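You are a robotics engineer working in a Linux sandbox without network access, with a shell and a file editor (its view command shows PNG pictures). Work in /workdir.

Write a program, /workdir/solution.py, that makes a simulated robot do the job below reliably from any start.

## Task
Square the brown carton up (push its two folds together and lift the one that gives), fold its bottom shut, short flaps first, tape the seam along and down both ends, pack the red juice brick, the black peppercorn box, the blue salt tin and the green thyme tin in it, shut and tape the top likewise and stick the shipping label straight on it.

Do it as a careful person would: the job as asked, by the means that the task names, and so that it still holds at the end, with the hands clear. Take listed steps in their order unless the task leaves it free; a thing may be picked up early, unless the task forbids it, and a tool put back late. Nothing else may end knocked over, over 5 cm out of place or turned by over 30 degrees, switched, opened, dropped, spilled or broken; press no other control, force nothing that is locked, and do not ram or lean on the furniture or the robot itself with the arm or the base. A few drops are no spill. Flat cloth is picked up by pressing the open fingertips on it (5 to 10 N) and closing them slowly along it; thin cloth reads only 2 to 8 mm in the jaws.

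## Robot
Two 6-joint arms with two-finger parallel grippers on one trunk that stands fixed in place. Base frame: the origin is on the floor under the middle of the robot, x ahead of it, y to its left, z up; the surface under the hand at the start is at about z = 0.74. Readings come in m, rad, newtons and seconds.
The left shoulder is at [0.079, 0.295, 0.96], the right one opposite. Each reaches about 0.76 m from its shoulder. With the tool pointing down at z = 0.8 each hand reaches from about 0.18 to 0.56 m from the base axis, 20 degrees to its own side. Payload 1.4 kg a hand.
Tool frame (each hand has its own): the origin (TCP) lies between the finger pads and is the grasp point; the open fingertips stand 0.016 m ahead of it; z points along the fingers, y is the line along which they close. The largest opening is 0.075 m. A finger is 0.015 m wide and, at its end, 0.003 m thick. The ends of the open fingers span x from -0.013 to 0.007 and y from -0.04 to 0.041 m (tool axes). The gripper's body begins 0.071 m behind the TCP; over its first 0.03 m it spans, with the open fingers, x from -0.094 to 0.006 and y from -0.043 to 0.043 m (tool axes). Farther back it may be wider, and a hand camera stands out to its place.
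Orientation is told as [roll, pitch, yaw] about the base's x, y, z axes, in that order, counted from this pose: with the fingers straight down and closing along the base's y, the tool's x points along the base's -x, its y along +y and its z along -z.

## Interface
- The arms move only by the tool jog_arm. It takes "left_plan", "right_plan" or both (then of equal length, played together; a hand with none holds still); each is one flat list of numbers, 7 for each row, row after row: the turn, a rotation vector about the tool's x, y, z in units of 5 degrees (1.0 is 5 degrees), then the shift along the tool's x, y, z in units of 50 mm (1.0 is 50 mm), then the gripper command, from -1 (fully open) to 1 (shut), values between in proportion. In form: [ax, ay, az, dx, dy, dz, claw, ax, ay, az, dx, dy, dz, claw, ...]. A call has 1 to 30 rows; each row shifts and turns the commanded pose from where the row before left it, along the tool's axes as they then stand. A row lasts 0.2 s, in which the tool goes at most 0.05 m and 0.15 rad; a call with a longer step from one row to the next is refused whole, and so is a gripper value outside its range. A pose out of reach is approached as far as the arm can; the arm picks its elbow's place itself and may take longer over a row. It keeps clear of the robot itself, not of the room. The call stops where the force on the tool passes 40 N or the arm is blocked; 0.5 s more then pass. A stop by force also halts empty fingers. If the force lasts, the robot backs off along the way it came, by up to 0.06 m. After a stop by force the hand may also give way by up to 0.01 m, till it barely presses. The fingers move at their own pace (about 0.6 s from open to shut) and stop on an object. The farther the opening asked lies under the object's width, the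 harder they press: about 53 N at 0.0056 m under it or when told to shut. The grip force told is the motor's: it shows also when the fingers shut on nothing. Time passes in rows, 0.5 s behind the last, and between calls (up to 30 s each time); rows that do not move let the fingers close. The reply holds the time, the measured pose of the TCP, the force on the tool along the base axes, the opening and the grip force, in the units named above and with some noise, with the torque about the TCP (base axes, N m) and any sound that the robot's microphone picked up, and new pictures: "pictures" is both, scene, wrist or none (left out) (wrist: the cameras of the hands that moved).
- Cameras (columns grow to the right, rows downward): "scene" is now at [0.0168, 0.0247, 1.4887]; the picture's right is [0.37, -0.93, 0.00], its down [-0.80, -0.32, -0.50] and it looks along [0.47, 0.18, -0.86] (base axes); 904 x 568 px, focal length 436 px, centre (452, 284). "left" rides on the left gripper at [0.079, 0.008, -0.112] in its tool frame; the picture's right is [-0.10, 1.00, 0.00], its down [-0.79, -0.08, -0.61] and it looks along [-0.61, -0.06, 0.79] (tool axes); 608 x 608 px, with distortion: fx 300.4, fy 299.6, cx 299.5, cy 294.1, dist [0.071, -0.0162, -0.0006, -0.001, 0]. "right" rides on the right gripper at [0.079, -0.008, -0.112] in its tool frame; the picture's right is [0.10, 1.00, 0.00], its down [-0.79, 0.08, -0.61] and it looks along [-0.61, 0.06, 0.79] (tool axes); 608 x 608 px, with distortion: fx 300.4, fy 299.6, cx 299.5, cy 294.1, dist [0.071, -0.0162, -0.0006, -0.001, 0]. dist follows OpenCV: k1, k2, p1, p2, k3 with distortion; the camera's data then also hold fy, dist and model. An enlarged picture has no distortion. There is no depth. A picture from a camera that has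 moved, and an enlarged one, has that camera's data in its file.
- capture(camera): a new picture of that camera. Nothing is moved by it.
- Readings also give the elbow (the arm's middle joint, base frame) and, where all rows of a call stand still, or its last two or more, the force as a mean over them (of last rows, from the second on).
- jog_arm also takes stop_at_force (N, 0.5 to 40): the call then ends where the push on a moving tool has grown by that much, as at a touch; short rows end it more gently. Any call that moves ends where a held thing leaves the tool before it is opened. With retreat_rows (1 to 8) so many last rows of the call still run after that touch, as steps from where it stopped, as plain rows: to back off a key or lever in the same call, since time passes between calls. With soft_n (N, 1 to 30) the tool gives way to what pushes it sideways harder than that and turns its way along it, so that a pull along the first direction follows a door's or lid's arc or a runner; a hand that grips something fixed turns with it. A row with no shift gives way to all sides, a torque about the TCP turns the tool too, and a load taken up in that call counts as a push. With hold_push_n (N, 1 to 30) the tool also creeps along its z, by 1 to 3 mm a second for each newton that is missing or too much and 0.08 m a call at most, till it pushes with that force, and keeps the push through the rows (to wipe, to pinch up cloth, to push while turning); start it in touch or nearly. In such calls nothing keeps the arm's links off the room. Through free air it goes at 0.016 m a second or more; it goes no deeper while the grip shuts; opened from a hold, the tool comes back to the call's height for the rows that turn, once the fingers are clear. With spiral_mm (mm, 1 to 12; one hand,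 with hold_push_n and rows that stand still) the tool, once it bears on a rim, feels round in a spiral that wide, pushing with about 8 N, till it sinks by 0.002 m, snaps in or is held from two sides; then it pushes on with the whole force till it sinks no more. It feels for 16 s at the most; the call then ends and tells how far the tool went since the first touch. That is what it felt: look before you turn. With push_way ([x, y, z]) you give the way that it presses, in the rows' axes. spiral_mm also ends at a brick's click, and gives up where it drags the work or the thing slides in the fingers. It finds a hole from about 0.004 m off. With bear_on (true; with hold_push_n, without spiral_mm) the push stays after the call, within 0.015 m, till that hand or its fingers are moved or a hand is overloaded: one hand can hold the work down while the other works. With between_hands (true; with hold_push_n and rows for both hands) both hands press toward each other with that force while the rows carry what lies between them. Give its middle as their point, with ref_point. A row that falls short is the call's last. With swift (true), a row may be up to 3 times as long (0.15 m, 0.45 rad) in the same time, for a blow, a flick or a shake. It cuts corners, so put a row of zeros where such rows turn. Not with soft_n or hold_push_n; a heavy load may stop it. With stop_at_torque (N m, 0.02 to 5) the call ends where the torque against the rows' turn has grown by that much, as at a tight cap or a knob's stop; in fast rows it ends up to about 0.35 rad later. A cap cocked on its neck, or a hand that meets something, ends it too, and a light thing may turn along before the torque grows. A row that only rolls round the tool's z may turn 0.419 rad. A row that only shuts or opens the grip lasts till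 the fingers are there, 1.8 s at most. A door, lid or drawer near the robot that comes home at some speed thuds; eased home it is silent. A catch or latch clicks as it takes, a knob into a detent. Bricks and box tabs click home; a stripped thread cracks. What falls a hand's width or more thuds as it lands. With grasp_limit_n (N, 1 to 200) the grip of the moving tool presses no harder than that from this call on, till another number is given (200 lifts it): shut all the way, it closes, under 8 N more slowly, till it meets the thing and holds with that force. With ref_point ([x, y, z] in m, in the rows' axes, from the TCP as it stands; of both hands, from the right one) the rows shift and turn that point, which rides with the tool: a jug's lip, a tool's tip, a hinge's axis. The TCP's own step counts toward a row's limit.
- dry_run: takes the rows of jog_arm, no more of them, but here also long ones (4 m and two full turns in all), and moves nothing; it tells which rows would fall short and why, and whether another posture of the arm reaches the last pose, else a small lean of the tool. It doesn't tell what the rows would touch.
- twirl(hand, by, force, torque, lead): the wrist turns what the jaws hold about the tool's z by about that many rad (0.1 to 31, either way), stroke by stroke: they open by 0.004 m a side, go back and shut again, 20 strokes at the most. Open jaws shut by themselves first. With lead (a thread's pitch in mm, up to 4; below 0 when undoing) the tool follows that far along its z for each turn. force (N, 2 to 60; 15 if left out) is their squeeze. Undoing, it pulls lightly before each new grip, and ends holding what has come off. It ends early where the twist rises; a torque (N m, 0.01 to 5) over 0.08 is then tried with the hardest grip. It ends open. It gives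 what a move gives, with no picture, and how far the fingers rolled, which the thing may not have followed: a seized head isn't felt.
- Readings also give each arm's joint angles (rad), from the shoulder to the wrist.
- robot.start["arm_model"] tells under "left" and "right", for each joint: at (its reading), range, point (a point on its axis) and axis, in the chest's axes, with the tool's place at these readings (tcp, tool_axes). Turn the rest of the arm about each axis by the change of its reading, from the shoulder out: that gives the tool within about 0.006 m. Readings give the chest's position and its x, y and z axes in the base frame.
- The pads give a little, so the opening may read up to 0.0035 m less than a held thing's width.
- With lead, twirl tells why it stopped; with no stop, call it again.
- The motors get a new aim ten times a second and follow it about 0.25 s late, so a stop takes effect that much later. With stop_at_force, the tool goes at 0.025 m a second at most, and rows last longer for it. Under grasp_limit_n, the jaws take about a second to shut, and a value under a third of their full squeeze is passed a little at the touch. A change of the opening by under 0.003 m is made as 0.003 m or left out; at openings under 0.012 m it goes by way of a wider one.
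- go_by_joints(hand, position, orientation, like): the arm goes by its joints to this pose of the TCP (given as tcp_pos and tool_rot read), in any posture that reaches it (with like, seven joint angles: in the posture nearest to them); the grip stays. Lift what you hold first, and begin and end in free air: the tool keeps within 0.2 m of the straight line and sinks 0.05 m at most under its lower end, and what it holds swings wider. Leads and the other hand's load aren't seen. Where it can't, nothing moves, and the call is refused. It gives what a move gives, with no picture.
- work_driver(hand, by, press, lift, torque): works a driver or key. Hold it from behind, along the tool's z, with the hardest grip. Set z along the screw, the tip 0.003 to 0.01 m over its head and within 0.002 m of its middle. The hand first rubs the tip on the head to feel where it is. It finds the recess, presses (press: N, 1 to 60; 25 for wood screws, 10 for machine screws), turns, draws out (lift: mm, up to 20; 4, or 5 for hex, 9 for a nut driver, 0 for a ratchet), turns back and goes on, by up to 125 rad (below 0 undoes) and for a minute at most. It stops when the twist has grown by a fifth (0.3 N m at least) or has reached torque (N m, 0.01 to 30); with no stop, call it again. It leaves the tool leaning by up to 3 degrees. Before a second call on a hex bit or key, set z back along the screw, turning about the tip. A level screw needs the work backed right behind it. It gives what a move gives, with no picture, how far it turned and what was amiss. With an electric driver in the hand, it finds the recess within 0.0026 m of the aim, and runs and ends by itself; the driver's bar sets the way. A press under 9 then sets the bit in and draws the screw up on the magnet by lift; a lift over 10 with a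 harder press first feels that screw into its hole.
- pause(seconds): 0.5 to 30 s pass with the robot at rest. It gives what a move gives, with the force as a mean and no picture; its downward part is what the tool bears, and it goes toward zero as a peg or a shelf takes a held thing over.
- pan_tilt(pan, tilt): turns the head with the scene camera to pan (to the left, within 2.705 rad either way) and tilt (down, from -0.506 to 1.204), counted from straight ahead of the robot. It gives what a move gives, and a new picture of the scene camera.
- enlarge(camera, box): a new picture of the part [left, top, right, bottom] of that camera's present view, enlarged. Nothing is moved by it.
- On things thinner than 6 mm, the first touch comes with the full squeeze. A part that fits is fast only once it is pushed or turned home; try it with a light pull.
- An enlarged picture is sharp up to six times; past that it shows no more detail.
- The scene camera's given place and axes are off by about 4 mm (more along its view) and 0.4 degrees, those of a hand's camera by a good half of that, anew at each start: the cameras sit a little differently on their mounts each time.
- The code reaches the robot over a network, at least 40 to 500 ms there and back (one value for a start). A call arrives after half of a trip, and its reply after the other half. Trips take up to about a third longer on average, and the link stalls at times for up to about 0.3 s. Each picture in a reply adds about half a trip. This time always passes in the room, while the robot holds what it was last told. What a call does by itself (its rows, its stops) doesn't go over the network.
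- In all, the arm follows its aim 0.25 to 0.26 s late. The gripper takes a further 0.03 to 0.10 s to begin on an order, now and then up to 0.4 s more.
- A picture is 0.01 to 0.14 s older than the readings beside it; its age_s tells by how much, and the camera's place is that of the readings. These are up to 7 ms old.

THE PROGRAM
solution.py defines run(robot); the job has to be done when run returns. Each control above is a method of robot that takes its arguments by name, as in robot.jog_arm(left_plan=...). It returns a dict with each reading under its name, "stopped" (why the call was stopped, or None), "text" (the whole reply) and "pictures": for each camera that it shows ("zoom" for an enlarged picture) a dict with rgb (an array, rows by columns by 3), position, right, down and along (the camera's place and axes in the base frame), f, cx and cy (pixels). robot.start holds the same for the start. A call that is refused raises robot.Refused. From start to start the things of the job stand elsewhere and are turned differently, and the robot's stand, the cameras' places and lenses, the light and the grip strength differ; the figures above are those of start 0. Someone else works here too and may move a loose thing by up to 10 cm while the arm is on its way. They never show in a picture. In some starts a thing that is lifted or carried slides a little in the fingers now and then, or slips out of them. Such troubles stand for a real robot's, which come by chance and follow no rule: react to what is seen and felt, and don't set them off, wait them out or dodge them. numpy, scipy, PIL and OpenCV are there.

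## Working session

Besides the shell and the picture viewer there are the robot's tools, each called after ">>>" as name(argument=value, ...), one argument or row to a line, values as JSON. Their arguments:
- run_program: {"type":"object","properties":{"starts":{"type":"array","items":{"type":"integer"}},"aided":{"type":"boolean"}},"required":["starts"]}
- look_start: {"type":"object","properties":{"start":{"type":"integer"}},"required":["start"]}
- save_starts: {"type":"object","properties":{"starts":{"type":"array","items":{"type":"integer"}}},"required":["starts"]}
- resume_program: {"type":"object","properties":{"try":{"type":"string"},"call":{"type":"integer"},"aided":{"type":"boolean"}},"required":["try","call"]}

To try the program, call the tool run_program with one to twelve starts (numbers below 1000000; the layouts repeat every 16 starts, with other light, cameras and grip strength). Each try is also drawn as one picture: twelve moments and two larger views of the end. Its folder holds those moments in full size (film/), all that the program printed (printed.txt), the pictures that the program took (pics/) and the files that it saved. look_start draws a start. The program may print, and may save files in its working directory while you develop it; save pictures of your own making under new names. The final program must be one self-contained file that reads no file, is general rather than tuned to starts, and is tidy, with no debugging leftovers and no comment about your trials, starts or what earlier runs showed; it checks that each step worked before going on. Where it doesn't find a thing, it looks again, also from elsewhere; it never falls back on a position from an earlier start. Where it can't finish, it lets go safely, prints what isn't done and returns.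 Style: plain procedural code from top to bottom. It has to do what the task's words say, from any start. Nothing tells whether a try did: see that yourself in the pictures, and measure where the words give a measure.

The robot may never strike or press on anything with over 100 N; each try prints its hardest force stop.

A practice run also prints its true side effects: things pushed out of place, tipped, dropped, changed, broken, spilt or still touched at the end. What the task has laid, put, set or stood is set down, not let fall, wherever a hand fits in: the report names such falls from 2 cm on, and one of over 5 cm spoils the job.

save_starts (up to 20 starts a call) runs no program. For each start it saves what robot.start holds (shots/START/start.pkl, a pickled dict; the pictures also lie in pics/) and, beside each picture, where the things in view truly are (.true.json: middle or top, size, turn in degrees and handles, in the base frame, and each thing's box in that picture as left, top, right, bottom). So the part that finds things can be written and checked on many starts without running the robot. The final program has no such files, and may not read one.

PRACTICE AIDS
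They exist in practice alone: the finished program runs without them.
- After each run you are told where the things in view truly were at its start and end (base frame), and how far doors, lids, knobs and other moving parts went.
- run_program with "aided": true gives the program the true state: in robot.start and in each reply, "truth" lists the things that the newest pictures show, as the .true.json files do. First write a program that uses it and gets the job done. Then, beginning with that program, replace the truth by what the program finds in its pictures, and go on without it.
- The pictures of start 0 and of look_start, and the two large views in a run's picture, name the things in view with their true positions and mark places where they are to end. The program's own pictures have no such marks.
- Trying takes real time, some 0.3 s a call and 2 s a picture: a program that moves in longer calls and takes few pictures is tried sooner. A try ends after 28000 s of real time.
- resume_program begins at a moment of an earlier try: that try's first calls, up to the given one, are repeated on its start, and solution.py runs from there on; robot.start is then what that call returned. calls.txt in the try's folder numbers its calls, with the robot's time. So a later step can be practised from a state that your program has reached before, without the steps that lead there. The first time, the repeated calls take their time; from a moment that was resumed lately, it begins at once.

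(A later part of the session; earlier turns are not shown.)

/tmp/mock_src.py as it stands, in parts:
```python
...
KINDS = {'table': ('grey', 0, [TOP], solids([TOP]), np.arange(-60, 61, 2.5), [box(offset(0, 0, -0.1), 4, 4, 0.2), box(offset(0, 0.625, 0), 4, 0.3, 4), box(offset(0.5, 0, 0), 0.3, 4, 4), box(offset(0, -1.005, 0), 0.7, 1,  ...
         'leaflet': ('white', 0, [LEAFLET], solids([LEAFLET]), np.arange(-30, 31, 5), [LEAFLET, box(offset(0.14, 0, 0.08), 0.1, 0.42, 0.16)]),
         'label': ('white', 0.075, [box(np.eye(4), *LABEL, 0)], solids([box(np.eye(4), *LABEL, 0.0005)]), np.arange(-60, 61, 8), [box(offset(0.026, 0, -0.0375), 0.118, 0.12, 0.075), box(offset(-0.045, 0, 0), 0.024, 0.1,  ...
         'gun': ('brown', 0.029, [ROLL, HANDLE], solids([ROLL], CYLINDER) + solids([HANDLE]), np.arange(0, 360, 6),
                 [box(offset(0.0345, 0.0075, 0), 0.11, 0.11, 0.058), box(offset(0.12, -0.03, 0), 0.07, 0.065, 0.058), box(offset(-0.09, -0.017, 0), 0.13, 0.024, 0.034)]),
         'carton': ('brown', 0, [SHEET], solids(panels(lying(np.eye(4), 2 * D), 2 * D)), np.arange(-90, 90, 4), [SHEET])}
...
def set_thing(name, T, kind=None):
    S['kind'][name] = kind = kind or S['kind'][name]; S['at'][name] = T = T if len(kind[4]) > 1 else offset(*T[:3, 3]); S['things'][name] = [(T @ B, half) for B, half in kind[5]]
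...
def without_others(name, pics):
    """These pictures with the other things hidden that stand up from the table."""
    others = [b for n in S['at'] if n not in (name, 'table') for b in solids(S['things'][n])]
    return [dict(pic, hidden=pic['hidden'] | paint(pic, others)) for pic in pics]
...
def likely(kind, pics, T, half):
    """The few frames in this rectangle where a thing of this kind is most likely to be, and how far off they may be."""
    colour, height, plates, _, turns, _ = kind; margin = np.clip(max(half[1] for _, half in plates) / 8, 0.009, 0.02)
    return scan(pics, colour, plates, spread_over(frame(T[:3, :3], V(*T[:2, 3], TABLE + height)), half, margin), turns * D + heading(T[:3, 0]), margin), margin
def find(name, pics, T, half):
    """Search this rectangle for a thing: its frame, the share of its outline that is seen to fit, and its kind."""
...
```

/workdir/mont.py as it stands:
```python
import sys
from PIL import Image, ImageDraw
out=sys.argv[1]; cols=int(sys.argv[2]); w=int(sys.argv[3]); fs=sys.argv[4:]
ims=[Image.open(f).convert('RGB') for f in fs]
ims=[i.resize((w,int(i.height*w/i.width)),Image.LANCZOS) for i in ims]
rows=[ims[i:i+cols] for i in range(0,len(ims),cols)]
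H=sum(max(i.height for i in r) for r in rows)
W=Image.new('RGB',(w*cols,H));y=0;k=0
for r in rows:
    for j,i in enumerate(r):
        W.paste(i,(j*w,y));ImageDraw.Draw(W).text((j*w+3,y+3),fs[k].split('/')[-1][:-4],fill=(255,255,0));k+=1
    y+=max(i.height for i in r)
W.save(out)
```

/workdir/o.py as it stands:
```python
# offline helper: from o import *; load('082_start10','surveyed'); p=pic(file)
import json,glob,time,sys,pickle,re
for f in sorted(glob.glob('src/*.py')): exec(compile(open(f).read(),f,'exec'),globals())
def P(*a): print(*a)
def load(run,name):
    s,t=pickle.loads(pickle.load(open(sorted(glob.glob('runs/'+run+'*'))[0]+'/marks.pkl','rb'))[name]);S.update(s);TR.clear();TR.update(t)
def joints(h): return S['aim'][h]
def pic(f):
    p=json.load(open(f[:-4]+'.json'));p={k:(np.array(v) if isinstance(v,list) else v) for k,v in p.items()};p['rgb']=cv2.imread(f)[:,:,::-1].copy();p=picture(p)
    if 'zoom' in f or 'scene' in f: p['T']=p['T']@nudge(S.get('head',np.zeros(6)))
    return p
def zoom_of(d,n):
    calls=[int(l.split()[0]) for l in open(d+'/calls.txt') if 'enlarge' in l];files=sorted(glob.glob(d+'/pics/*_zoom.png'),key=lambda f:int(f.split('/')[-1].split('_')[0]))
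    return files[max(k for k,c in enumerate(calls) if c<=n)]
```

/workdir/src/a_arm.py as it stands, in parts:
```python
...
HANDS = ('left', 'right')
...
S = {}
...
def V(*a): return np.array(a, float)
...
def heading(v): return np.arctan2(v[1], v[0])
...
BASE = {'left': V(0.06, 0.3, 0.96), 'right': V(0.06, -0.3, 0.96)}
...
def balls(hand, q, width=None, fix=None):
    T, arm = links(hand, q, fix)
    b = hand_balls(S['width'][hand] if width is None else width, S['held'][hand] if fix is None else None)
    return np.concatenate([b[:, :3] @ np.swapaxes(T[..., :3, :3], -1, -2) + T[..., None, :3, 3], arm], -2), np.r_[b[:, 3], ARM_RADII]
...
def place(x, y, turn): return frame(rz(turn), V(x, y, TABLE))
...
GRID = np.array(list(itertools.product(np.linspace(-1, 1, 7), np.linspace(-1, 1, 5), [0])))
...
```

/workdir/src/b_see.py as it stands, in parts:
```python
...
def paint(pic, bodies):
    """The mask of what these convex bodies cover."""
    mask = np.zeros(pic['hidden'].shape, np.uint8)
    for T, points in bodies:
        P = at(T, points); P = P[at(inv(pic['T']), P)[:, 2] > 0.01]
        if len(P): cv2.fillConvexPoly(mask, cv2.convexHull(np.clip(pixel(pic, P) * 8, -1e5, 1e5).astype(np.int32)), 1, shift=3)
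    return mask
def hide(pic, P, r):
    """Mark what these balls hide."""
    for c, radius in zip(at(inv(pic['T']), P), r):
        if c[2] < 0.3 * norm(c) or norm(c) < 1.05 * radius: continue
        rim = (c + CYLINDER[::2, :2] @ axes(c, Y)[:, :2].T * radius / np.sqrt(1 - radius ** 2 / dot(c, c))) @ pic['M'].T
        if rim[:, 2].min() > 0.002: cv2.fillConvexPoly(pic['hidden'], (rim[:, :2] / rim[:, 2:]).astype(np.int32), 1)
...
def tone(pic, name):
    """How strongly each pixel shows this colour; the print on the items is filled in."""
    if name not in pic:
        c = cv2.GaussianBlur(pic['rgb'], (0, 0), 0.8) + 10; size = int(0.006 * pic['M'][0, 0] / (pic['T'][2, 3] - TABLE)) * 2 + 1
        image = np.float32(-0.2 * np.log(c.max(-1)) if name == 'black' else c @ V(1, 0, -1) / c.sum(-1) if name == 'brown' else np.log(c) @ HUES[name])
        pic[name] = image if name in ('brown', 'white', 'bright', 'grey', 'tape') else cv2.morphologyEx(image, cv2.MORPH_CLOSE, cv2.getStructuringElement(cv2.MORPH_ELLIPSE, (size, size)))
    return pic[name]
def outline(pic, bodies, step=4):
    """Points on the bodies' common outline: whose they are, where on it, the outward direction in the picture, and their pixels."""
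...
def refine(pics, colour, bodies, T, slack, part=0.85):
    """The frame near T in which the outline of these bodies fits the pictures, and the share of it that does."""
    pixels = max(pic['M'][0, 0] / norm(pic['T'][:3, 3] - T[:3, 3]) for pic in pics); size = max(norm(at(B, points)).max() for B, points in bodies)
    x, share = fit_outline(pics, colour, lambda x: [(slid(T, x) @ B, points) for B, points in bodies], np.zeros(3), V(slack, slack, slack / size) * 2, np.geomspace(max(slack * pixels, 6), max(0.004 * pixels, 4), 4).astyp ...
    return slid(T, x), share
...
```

View /workdir/v/m.png

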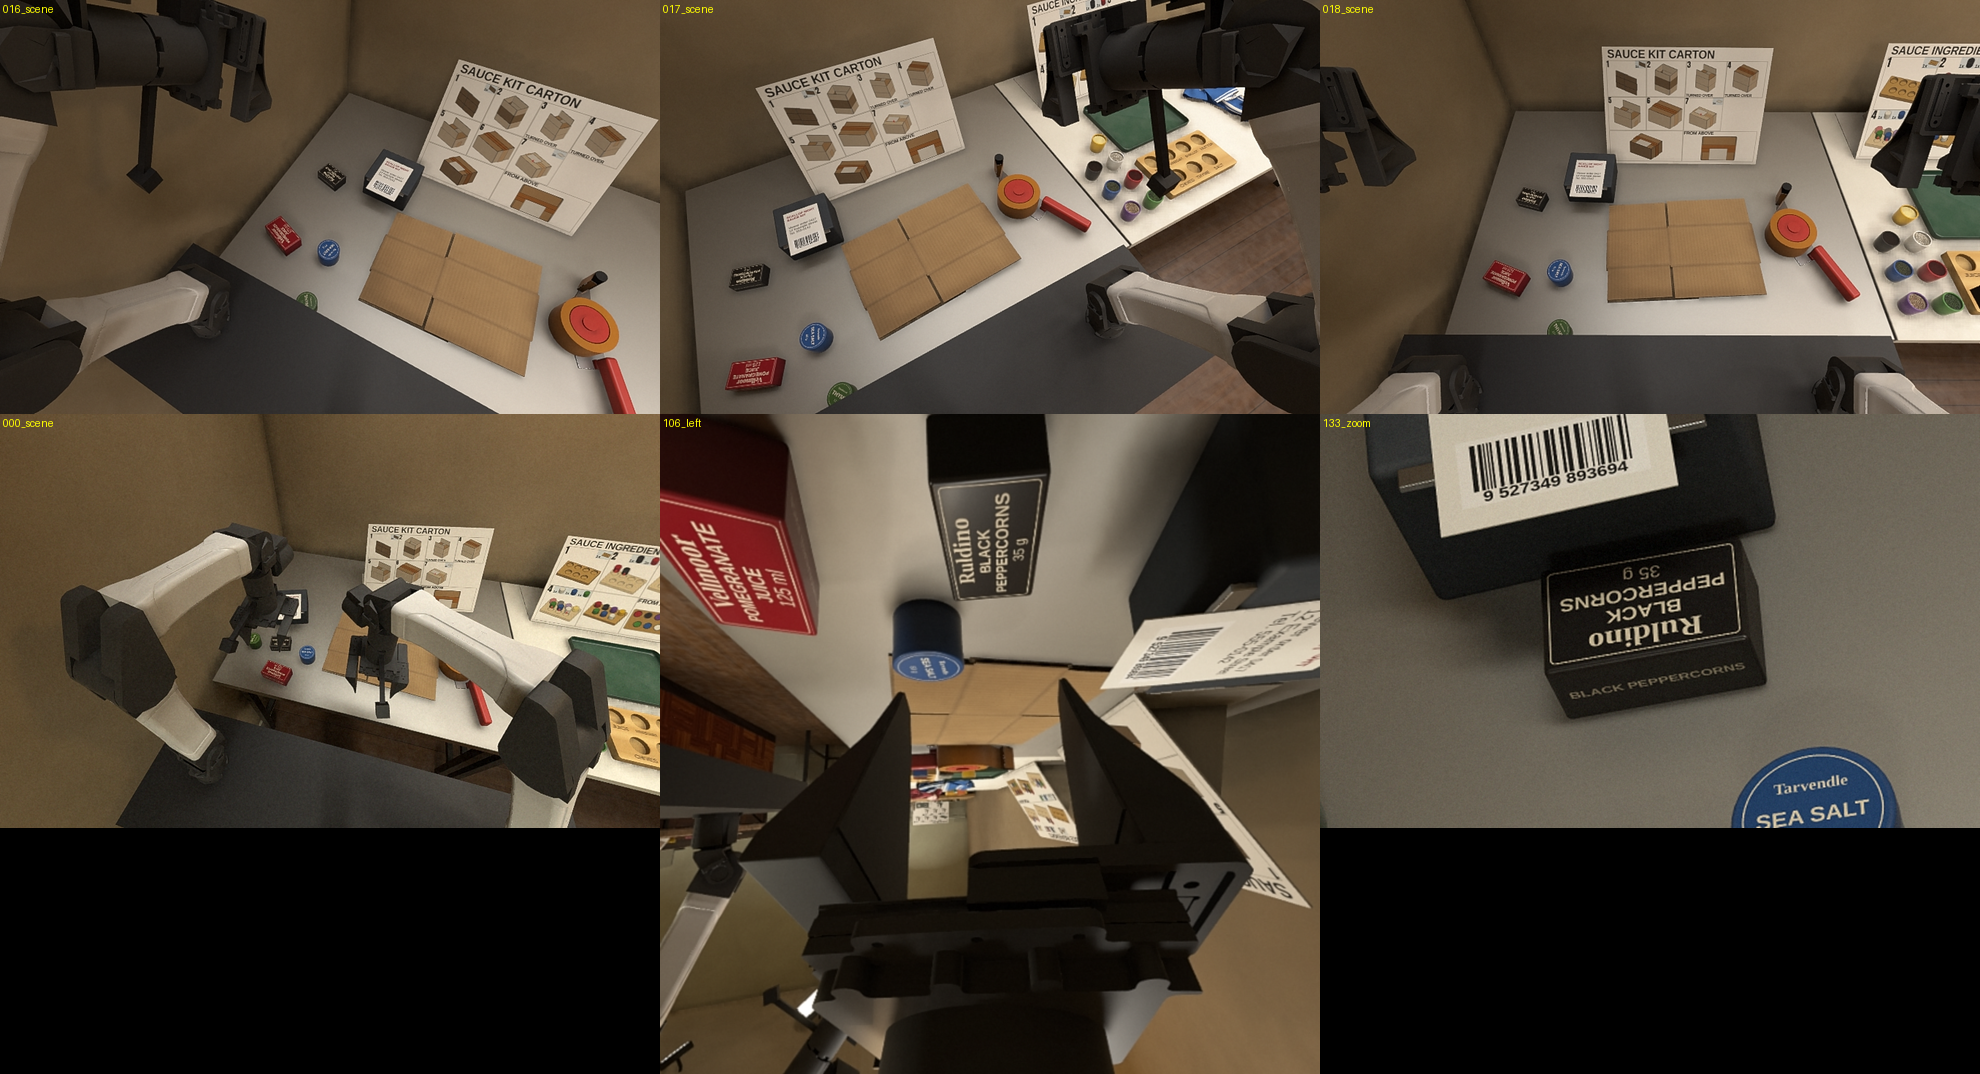

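```bash
cd /workdir; cat mock.py | head -60; ls shots | tr '\n' ' '; ls -d runs/*start{2,8,9,18,24,25} 2>/dev/null | tr '\n' ' '
```

```text
# mock.py run mark [last]: run the job from a mark with a perfect robot and no pictures
import sys,pickle,glob,re,time,numpy as np
from scipy.spatial.transform import Rotation as Rot
src=''.join(open(f).read() for f in sorted(glob.glob('src/*.py')))
src=re.sub(r"(?m)^( +)if (?!min\(r\[1\]).*: raise Failed\(.*$",r'\1pass',src)
G={'__name__':'sol'};exec(compile(src,'sol','exec'),G);S=G['S'];open('/tmp/mock_src.py','w').write(src)
s,t=pickle.loads(pickle.load(open(glob.glob('runs/'+sys.argv[1]+'*')[0]+'/marks.pkl','rb'))[sys.argv[2]]);S.update(s);S['taped']=s['taped'] if np.ndim(s.get('taped')) else np.array([s['step']>5,s['step']>9]);G['TR'].update(t)
V=len(sys.argv)>4;T0=[time.time()]
def P(*a):
    l=' '.join(map(str,a))
    if l.startswith('  chose'):
        if not V: return
    elif not re.match(('BEGIN|'*V+'TROUBLE|FAILED|UNREACH|DONE|  (opening|gun spot|move|tip|spot|item)'),l): return
    print(l.replace('np.float64','')[:170]+(' [%.0fs]'%(time.time()-T0[0]) if l[0] in 'BD' else ''),flush=True)
class Mock:
    class Refused(Exception): pass
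    def __getattr__(self,n):
        def f(**kw):
            for h in ('left','right'):
                if h+'_plan' in kw:
                    rows=np.reshape(kw[h+'_plan'],(-1,7));assert np.linalg.norm(rows[:,:3],axis=1).max()*5*np.pi/180<=0.15 and np.linalg.norm(rows[:,3:6],axis=1).max()<=1,rows
            return dict(S['last'],t=S['last']['t']+1)
        return f
S['last']={'left_joint angles':[],'right_joint angles':[],'t':0,'text':'','stopped':None,'left_tcp_pos':0,'left_opening':0.003,'right_opening':0.003};S['robot']=Mock()
G['TRUE']={h:S['aim'][h] for h in S['aim']}
def bear(hand,T,force=0,point=0): return list(G['ik'](hand,np.reshape(T,(-1,4,4)))[0])
def measure(skew=1,flaps=1,hands=G['HANDS']):
    G['park'](*hands);S.pop('before',None);return True
def roll(H,into,step,goal,tilt,hold):
    p=G['roller'](H);w=G['unit'](step);p=p+w*(goal-p@w);G['press_roller'](H,p,tilt(p),0*w,hold);S['heard']+='rip'*9
nop=lambda *a,**k:True
G.update(refine=lambda pics,c,b,T,*a:(T,1),P=P,joints=lambda h:S['aim'][h],bear=bear,measure=measure,roll=roll,**dict.fromkeys('locate check watch look close_up loc show gun lab mark label_lies report versus turn_head'.split(),nop),begin=nop,restore=lambda:S['step'],LAST=int(sys.argv[3]) if len(sys.argv)>3 else 99)
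best0=G['best']
def best(*rated):
    r=[round(float(x[1]),1) for x in rated]
    if min(r)<0.5: print('   low',sys._getframe(1).f_code.co_name,r)
    return best0(*rated)
G['best']=best
G['opening']=lambda h:0.02
G['run'](S['robot'])
0 1 10 11 12 13 14 15 2 3 4 5 6 7 8 9 runs/007_start2 runs/007_start8 runs/007_start9 runs/079_start2 runs/080_start8 runs/080_start9 runs/081_start2 runs/081_start8 runs/082_start2 runs/082_start9 runs/083_start2 runs/083_start8 runs/083_start9 
```

```bash
cd /workdir && grep -h -A1 "hunt table" runs/10[123]_start*/log.txt runs/08[123]_start{2,8,9}/log.txt | grep -v "^--" | paste - - | sed 's/  */ /g; s/hunt table//; s/at table//' | sort -n | awk 'NR<=14 || NR%6==0' | cut -c1-60 | paste - - -; grep -h "hunt leaflet" runs/10[123]_start*/log.txt | sort | awk '{printf "%s ",$3}'; echo;  grep -h "hunt label" runs/10[123]_start*/log.txt | sort | awk '{printf "%s ",$3}'; for r in 083_start2 083_start8 083_start9; do echo; echo $r; grep "^  at \|FAILED\|MARK" runs/$r/log.txt | sed 's/  */ /g' | cut -c1-70 | tr '\n' '|'; done
```

```text
  [ 0.344 -0.336 0.74 ] -45		  [ 0.345 -0.337 0.74 ] -45	  0.83	  [ 0.346 -0.336 0.74 ] -45	  0.79
  [ 0.346 -0.337 0.74 ] -45	  0.83	  [ 0.452 -0.377 0.74 ] -45	  0.84	  [ 0.453 -0.376 0.74 ] -45	  0.66
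  [ 0.453 -0.376 0.74 ] -45	  0.75	  [ 0.586 -0.044 0.74 ] 0	  0.85	  [ 0.678 -0.044 0.74 ] 0	  0.77
  [0.586 0.006 0.74 ] 0	  0.86	  [0.587 0.003 0.74 ] 0	  0.79	  [0.638 0.005 0.74 ] 0	  0.75
TROUBLE the table is not to be seen	  0.61	  0.42	 hunt table 0.35	  0.67	  [0.586 0.003 0.74 ] 0
  0.74	  [ 0.586 -0.044 0.74 ] 0	  0.77	  [0.586 0.006 0.74 ] 0	  0.83	  [ 0.527 -0.044 0.74 ] 0
  0.86	  [ 0.68 -0.043 0.74 ] 0		
0.72 0.86 0.88 0.88 0.89 0.89 0.9 0.9 0.9 0.9 0.91 0.91 0.91 0.92 0.92 0.92 0.92 0.92 0.93 0.93 0.93 0.93 0.93 0.94 0.94 0.94 0.94 0.95 0.95 0.95 0.95 0.96 0.97 0.97 0.98 
1.0 1.0 1.0 1.0 1.0 1.0 1.0 1.0 1.0 1.0 1.0 1.0 1.0 1.0 1.0 1.0 1.0 1.0 1.0 1.0 1.0 1.0 1.0 1.0 1.0 1.0 1.0 1.0 1.0 1.0 1.0 1.0 1.0 1.0 1.0 
083_start2
 at carton [ 0.376 -0.243 0.74 ] -76 err [ 8 2 -2] -0.3| at table [ 0.452 -0.377 0.74 ] -45| at leaflet [ 0.565 -0.582 0.74 ] -47| at label [ 0.624 -0.217 0.815] -38 err [-3 1 0] -0.2| at carton 0.63 [ 0.365 -0.245 0.74 ] -77 err [-3 0 -2] -0.6| at carton 0.64 [ 0.365 -0.245 0.74 ] -77 err [-3 0 -2] -0.6| at carton 0.64 [ 0.365 -0.245 0.74 ] -77 err [-3 0 -2] -0.6| at carton 0.64 [ 0.365 -0.245 0.74 ] -77 err [-3 0 -2] -0.6| at gun [ 0.161 -0.555 0.769] -42 err [-1 2 0] 1.5| at red [ 0.418 -0.03 0.758] 115 err [-3 1 0] 0.4| at blue [ 0.502 -0.121 0.76 ] -77 err [-2 0 0] 0| at green [ 0.65 -0.039 0.759] -16 err [-3 -1 0] 0| at black [ 0.572 -0.089 0.755] 127 err [-4 0 0] 1.3|MARK surveyed 105|
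083_start8
 at carton [ 0.256 -0.18 0.74 ] -45 err [ 5 0 -2] -0.1| at table [ 0.345 -0.337 0.74 ] -45| at leaflet [ 0.392 -0.467 0.74 ] -45| at label [ 0.496 -0.141 0.815] -45 err [1 1 0] 0.1| at carton 0.58 [ 0.252 -0.18 0.74 ] -45 err [ 1 0 -2] 0.0| at carton 0.58 [ 0.252 -0.18 0.74 ] -45 err [ 1 0 -2] 0.0| at carton 0.58 [ 0.252 -0.18 0.74 ] -45 err [ 1 0 -2] 0.0| at carton 0.58 [ 0.252 -0.18 0.74 ] -45 err [ 1 0 -2] 0.1| at gun [ 0.02 -0.485 0.769] -34 err [ 4 -1 0] 1.2| at red [ 0.416 -0.086 0.758] 83 err [1 0 0] -0.0| at blue [ 0.529 -0.017 0.76 ] -42 err [0 0 0] 0| at green [ 0.366 -0.004 0.759] -37 err [0 0 0] 0| at black [0.42 0.149 0.755] -50 err [ 0 -1 0] -1.1|MARK surveyed 105|
083_start9
 at carton [ 0.252 -0.179 0.74 ] -44 err [ 1 1 -2] 0.7| at table [ 0.344 -0.336 0.74 ] -45| at leaflet [ 0.391 -0.465 0.74 ] -45 err [ -64 68 -133] 90.2| at label [ 0.495 -0.139 0.815] -45 err [0 3 0] 0.2| at carton 0.62 [ 0.251 -0.179 0.74 ] -45 err [ 0 1 -2] 0.1| at carton 0.62 [ 0.251 -0.179 0.74 ] -45 err [ 0 1 -2] 0.1| at carton 0.63 [ 0.251 -0.179 0.74 ] -45 err [ 0 1 -2] 0.1| at carton 0.62 [ 0.251 -0.179 0.74 ] -45 err [ 0 1 -2] 0.1|FAILED the gun is not to be seen|
```

```bash
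cd /workdir && ls runs/083_start8/pics/*scene.png | head -20 | tr '\n' ' '; python mont.py v/m.png 3 660 $(ls runs/083_start2/pics/*scene.png | sed -n '3p;4p') $(ls runs/083_start8/pics/*scene.png | sed -n '3p;4p') $(ls runs/083_start9/pics/*scene.png | sed -n '3p;4p')
```

```text
runs/083_start8/pics/000_scene.png runs/083_start8/pics/003_scene.png runs/083_start8/pics/004_scene.png runs/083_start8/pics/005_scene.png runs/083_start8/pics/006_scene.png runs/083_start8/pics/008_scene.png runs/083_start8/pics/009_scene.png runs/083_start8/pics/011_scene.png runs/083_start8/pics/013_scene.png runs/083_start8/pics/015_scene.png runs/083_start8/pics/016_scene.png runs/083_start8/pics/017_scene.png runs/083_start8/pics/018_scene.png runs/083_start8/pics/094_scene.png runs/083_start8/pics/099_scene.png runs/083_start8/pics/100_scene.png runs/083_start8/pics/101_scene.png runs/083_start8/pics/113_scene.png runs/083_start8/pics/115_scene.png runs/083_start8/pics/117_scene.png 
```

View /workdir/v/m.png

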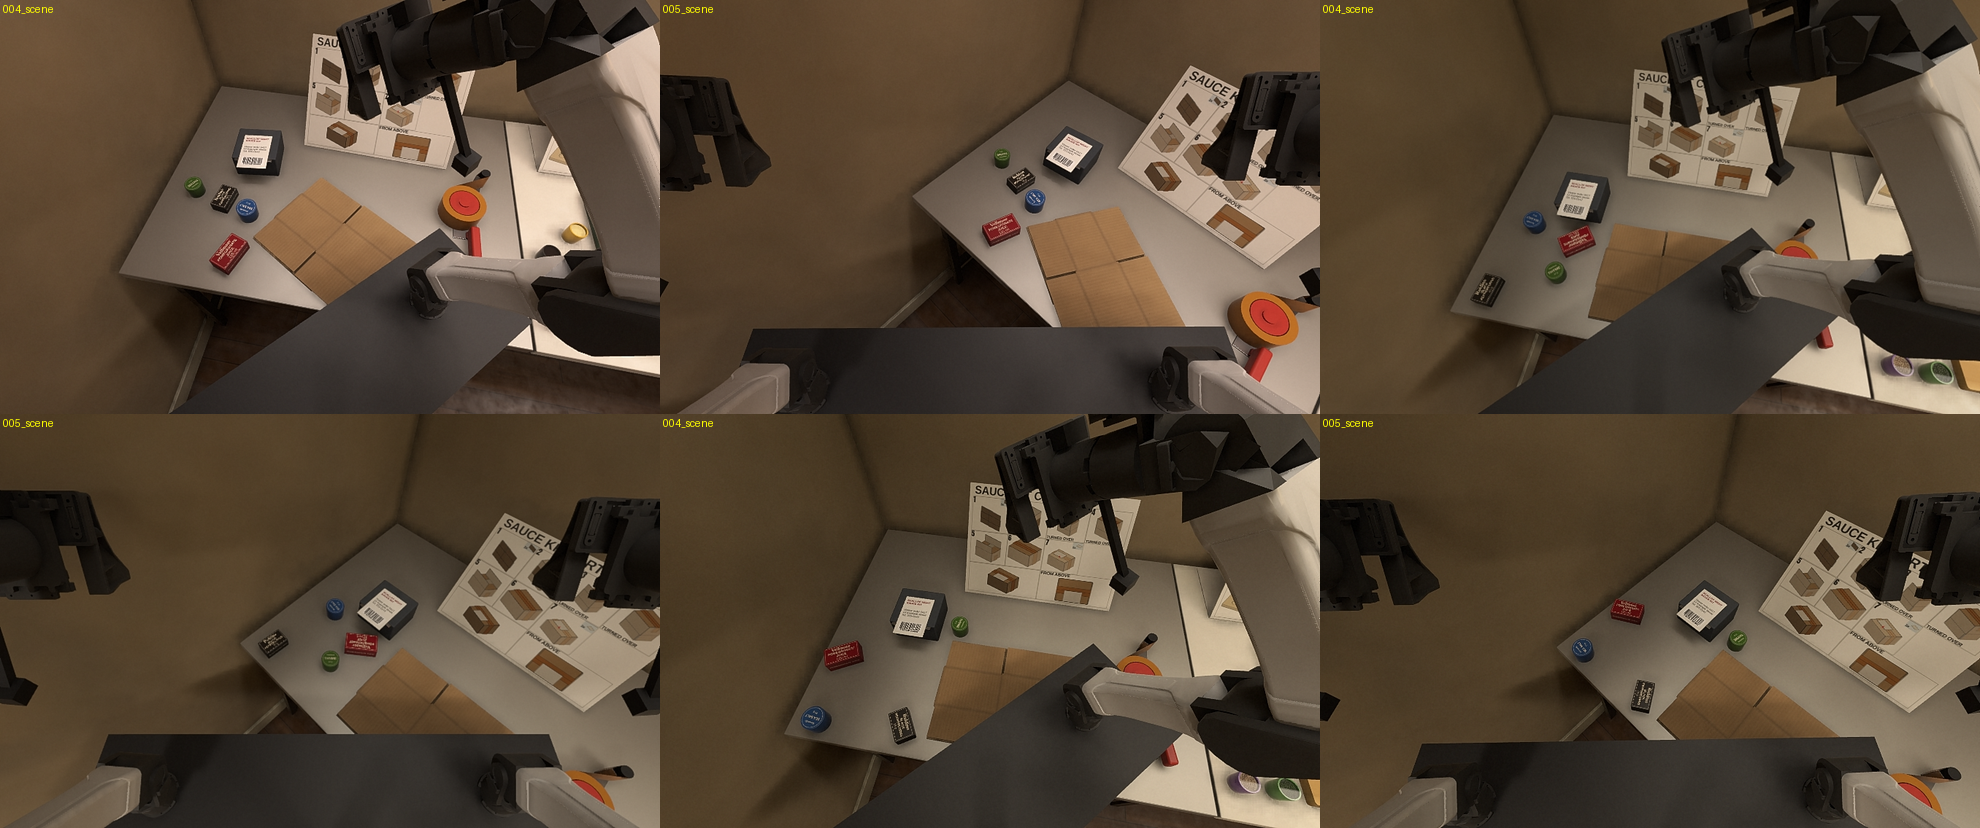

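```bash
cd /workdir && cat > t15.py <<'E'
from o import *
load('103_start65','s1'); S['head']=np.zeros(6); S['at']={}
def scene(f):
    p=pic(f)
    for T,half in S['things']['plate']: p['hidden']|=paint(p,[(T,GRID*(half+0.004)+z*half*Z) for z in (-1,1)])
    for h in HANDS: hide(p,*[a for a in (lambda P,r:(P,r+0.008))(*balls(h,S['aim'][h],0.075))])
    p['hidden'][:5]=p['hidden'][-5:]=p['hidden'][:,:5]=p['hidden'][:,-5:]=1
    return p
pics=[scene('runs/103_start71/pics/0%d_scene.png'%k) for k in (16,17,18)]
G,share,kind=find('table',pics,place(0.45,-0.15,0),V(0.35,0.4));print(np.round(G[:3,3],3),heading(G[:3,0])/D,share)
print(refine(pics,'grey',kind[3],place(0.527,-0.044,0),0.02)[1])
for T in likely(kind,pics,place(0.45,-0.15,0),V(0.35,0.4))[0]: print(np.round(T[:2,3],3),heading(T[:3,0])/D)
ims=[]
for p in pics[1:]:
    t=tone(p,'grey');im=cv2.cvtColor(np.uint8(np.clip((t-np.median(t))*200+128,0,255)),cv2.COLOR_GRAY2BGR)
    for u in outline(p,[(G@B,q) for B,q in kind[3]])[3]: cv2.circle(im,tuple(int(a) for a in u),1,(0,0,255),-1)
    ims.append(im)
cv2.imwrite('v/m.png',np.hstack(ims))
E
python t15.py
```

```text
[ 0.523 -0.042  0.74 ] -0.3798012803442807 0.6980456714898767
0.697357177734375
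[ 0.54 -0.03] 0.0
[ 0.36 -0.03] 0.0
[ 0.66 -0.03] 0.0
```

View /workdir/v/m.png

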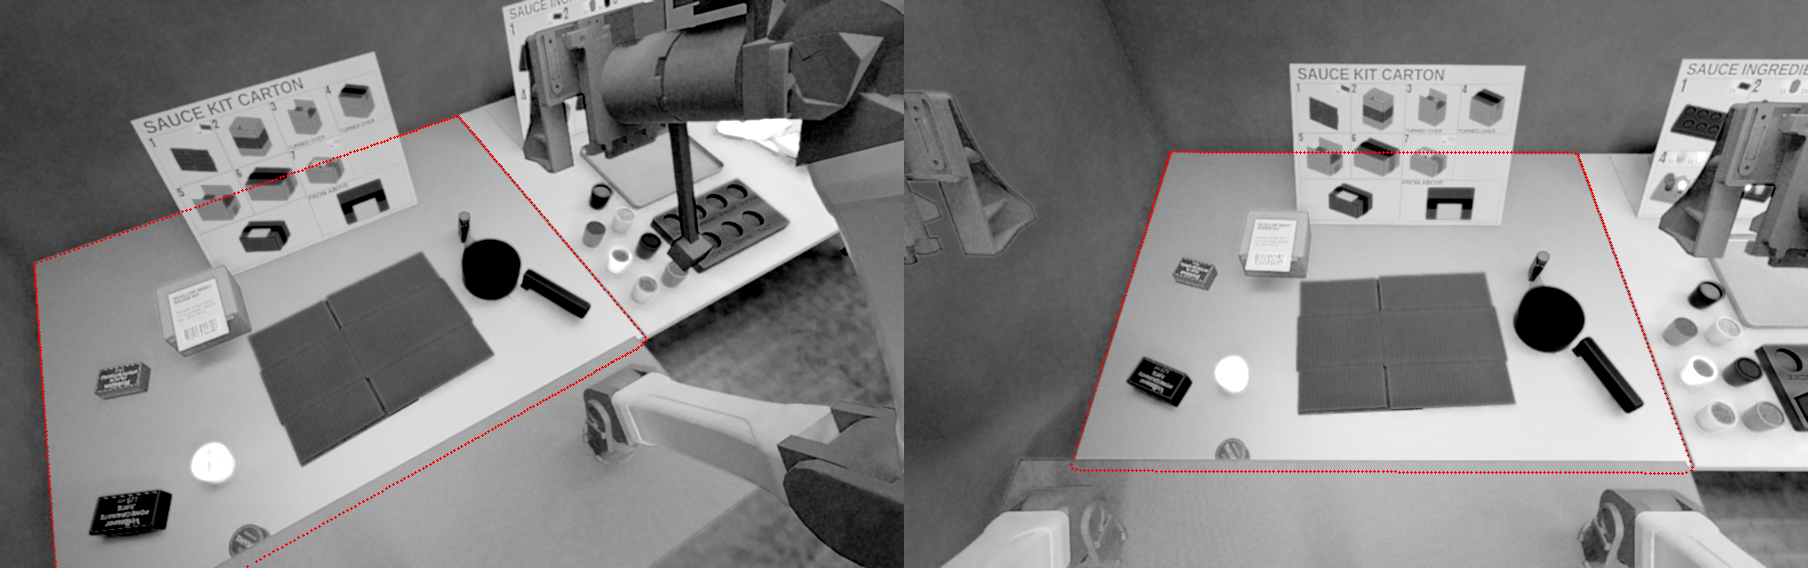

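```bash
cd /workdir && cat > t15.py <<'E'
from o import *
load('103_start65','s1'); S['head']=np.r_[V(0.18,0.08,-0.36)*D,V(-0.1,0.9,1.5)/1e3]; S['at']={}; set_thing('carton',place(0.389,-0.002,2*D),KINDS['carton']); S['fix']={h:np.zeros(24) for h in HANDS}
def scene(f):
    p=pic(f)
    for T,half in S['things']['plate']: p['hidden']|=paint(p,[(T,GRID*(half+0.004)+z*half*Z) for z in (-1,1)])
    for h in HANDS:
        hide(p,*[a for a in (lambda P,r:(P,r+0.008))(*balls(h,V(0,-0.55,1.5,1.25,0,0),0.075))]); hide(p, BASE[h] + np.outer((-0.04, 0.02, 0.08), Z), [0.055] * 3)
    p['hidden'][:5]=p['hidden'][-5:]=p['hidden'][:,:5]=p['hidden'][:,-5:]=1
    return p
for ks in ((16,17,18),(19,20,21)):
    pics=[scene('runs/103_start71/pics/0%d_scene.png'%k) for k in ks]
    G,share,kind=find('table',pics,place(0.45,-0.15,0),V(0.35,0.4));print(np.round(G[:3,3],3),heading(G[:3,0])/D,share)
    print(refine(without_others('table',pics),'grey',kind[3],place(0.527,-0.044,0),0.02)[1])
    for T in likely(kind,without_others('table',pics),place(0.45,-0.15,0),V(0.35,0.4))[0]: print(np.round(T[:2,3],3),heading(T[:3,0])/D)
E
python t15.py
```

```text
[ 0.468 -0.046  0.74 ] -0.0640178351394266 0.4063345760650421
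0.5831015542589663
[ 0.48 -0.03] 0.0
[ 0.36 -0.03] 0.0
[ 0.66 -0.03] 0.0
[ 0.347 -0.046  0.74 ] 0.09166686382217706 0.35317074955818767
0.532914140363031
[ 0.48 -0.03] 0.0
[ 0.36 -0.03] 0.0
[ 0.66 -0.03] 0.0
```

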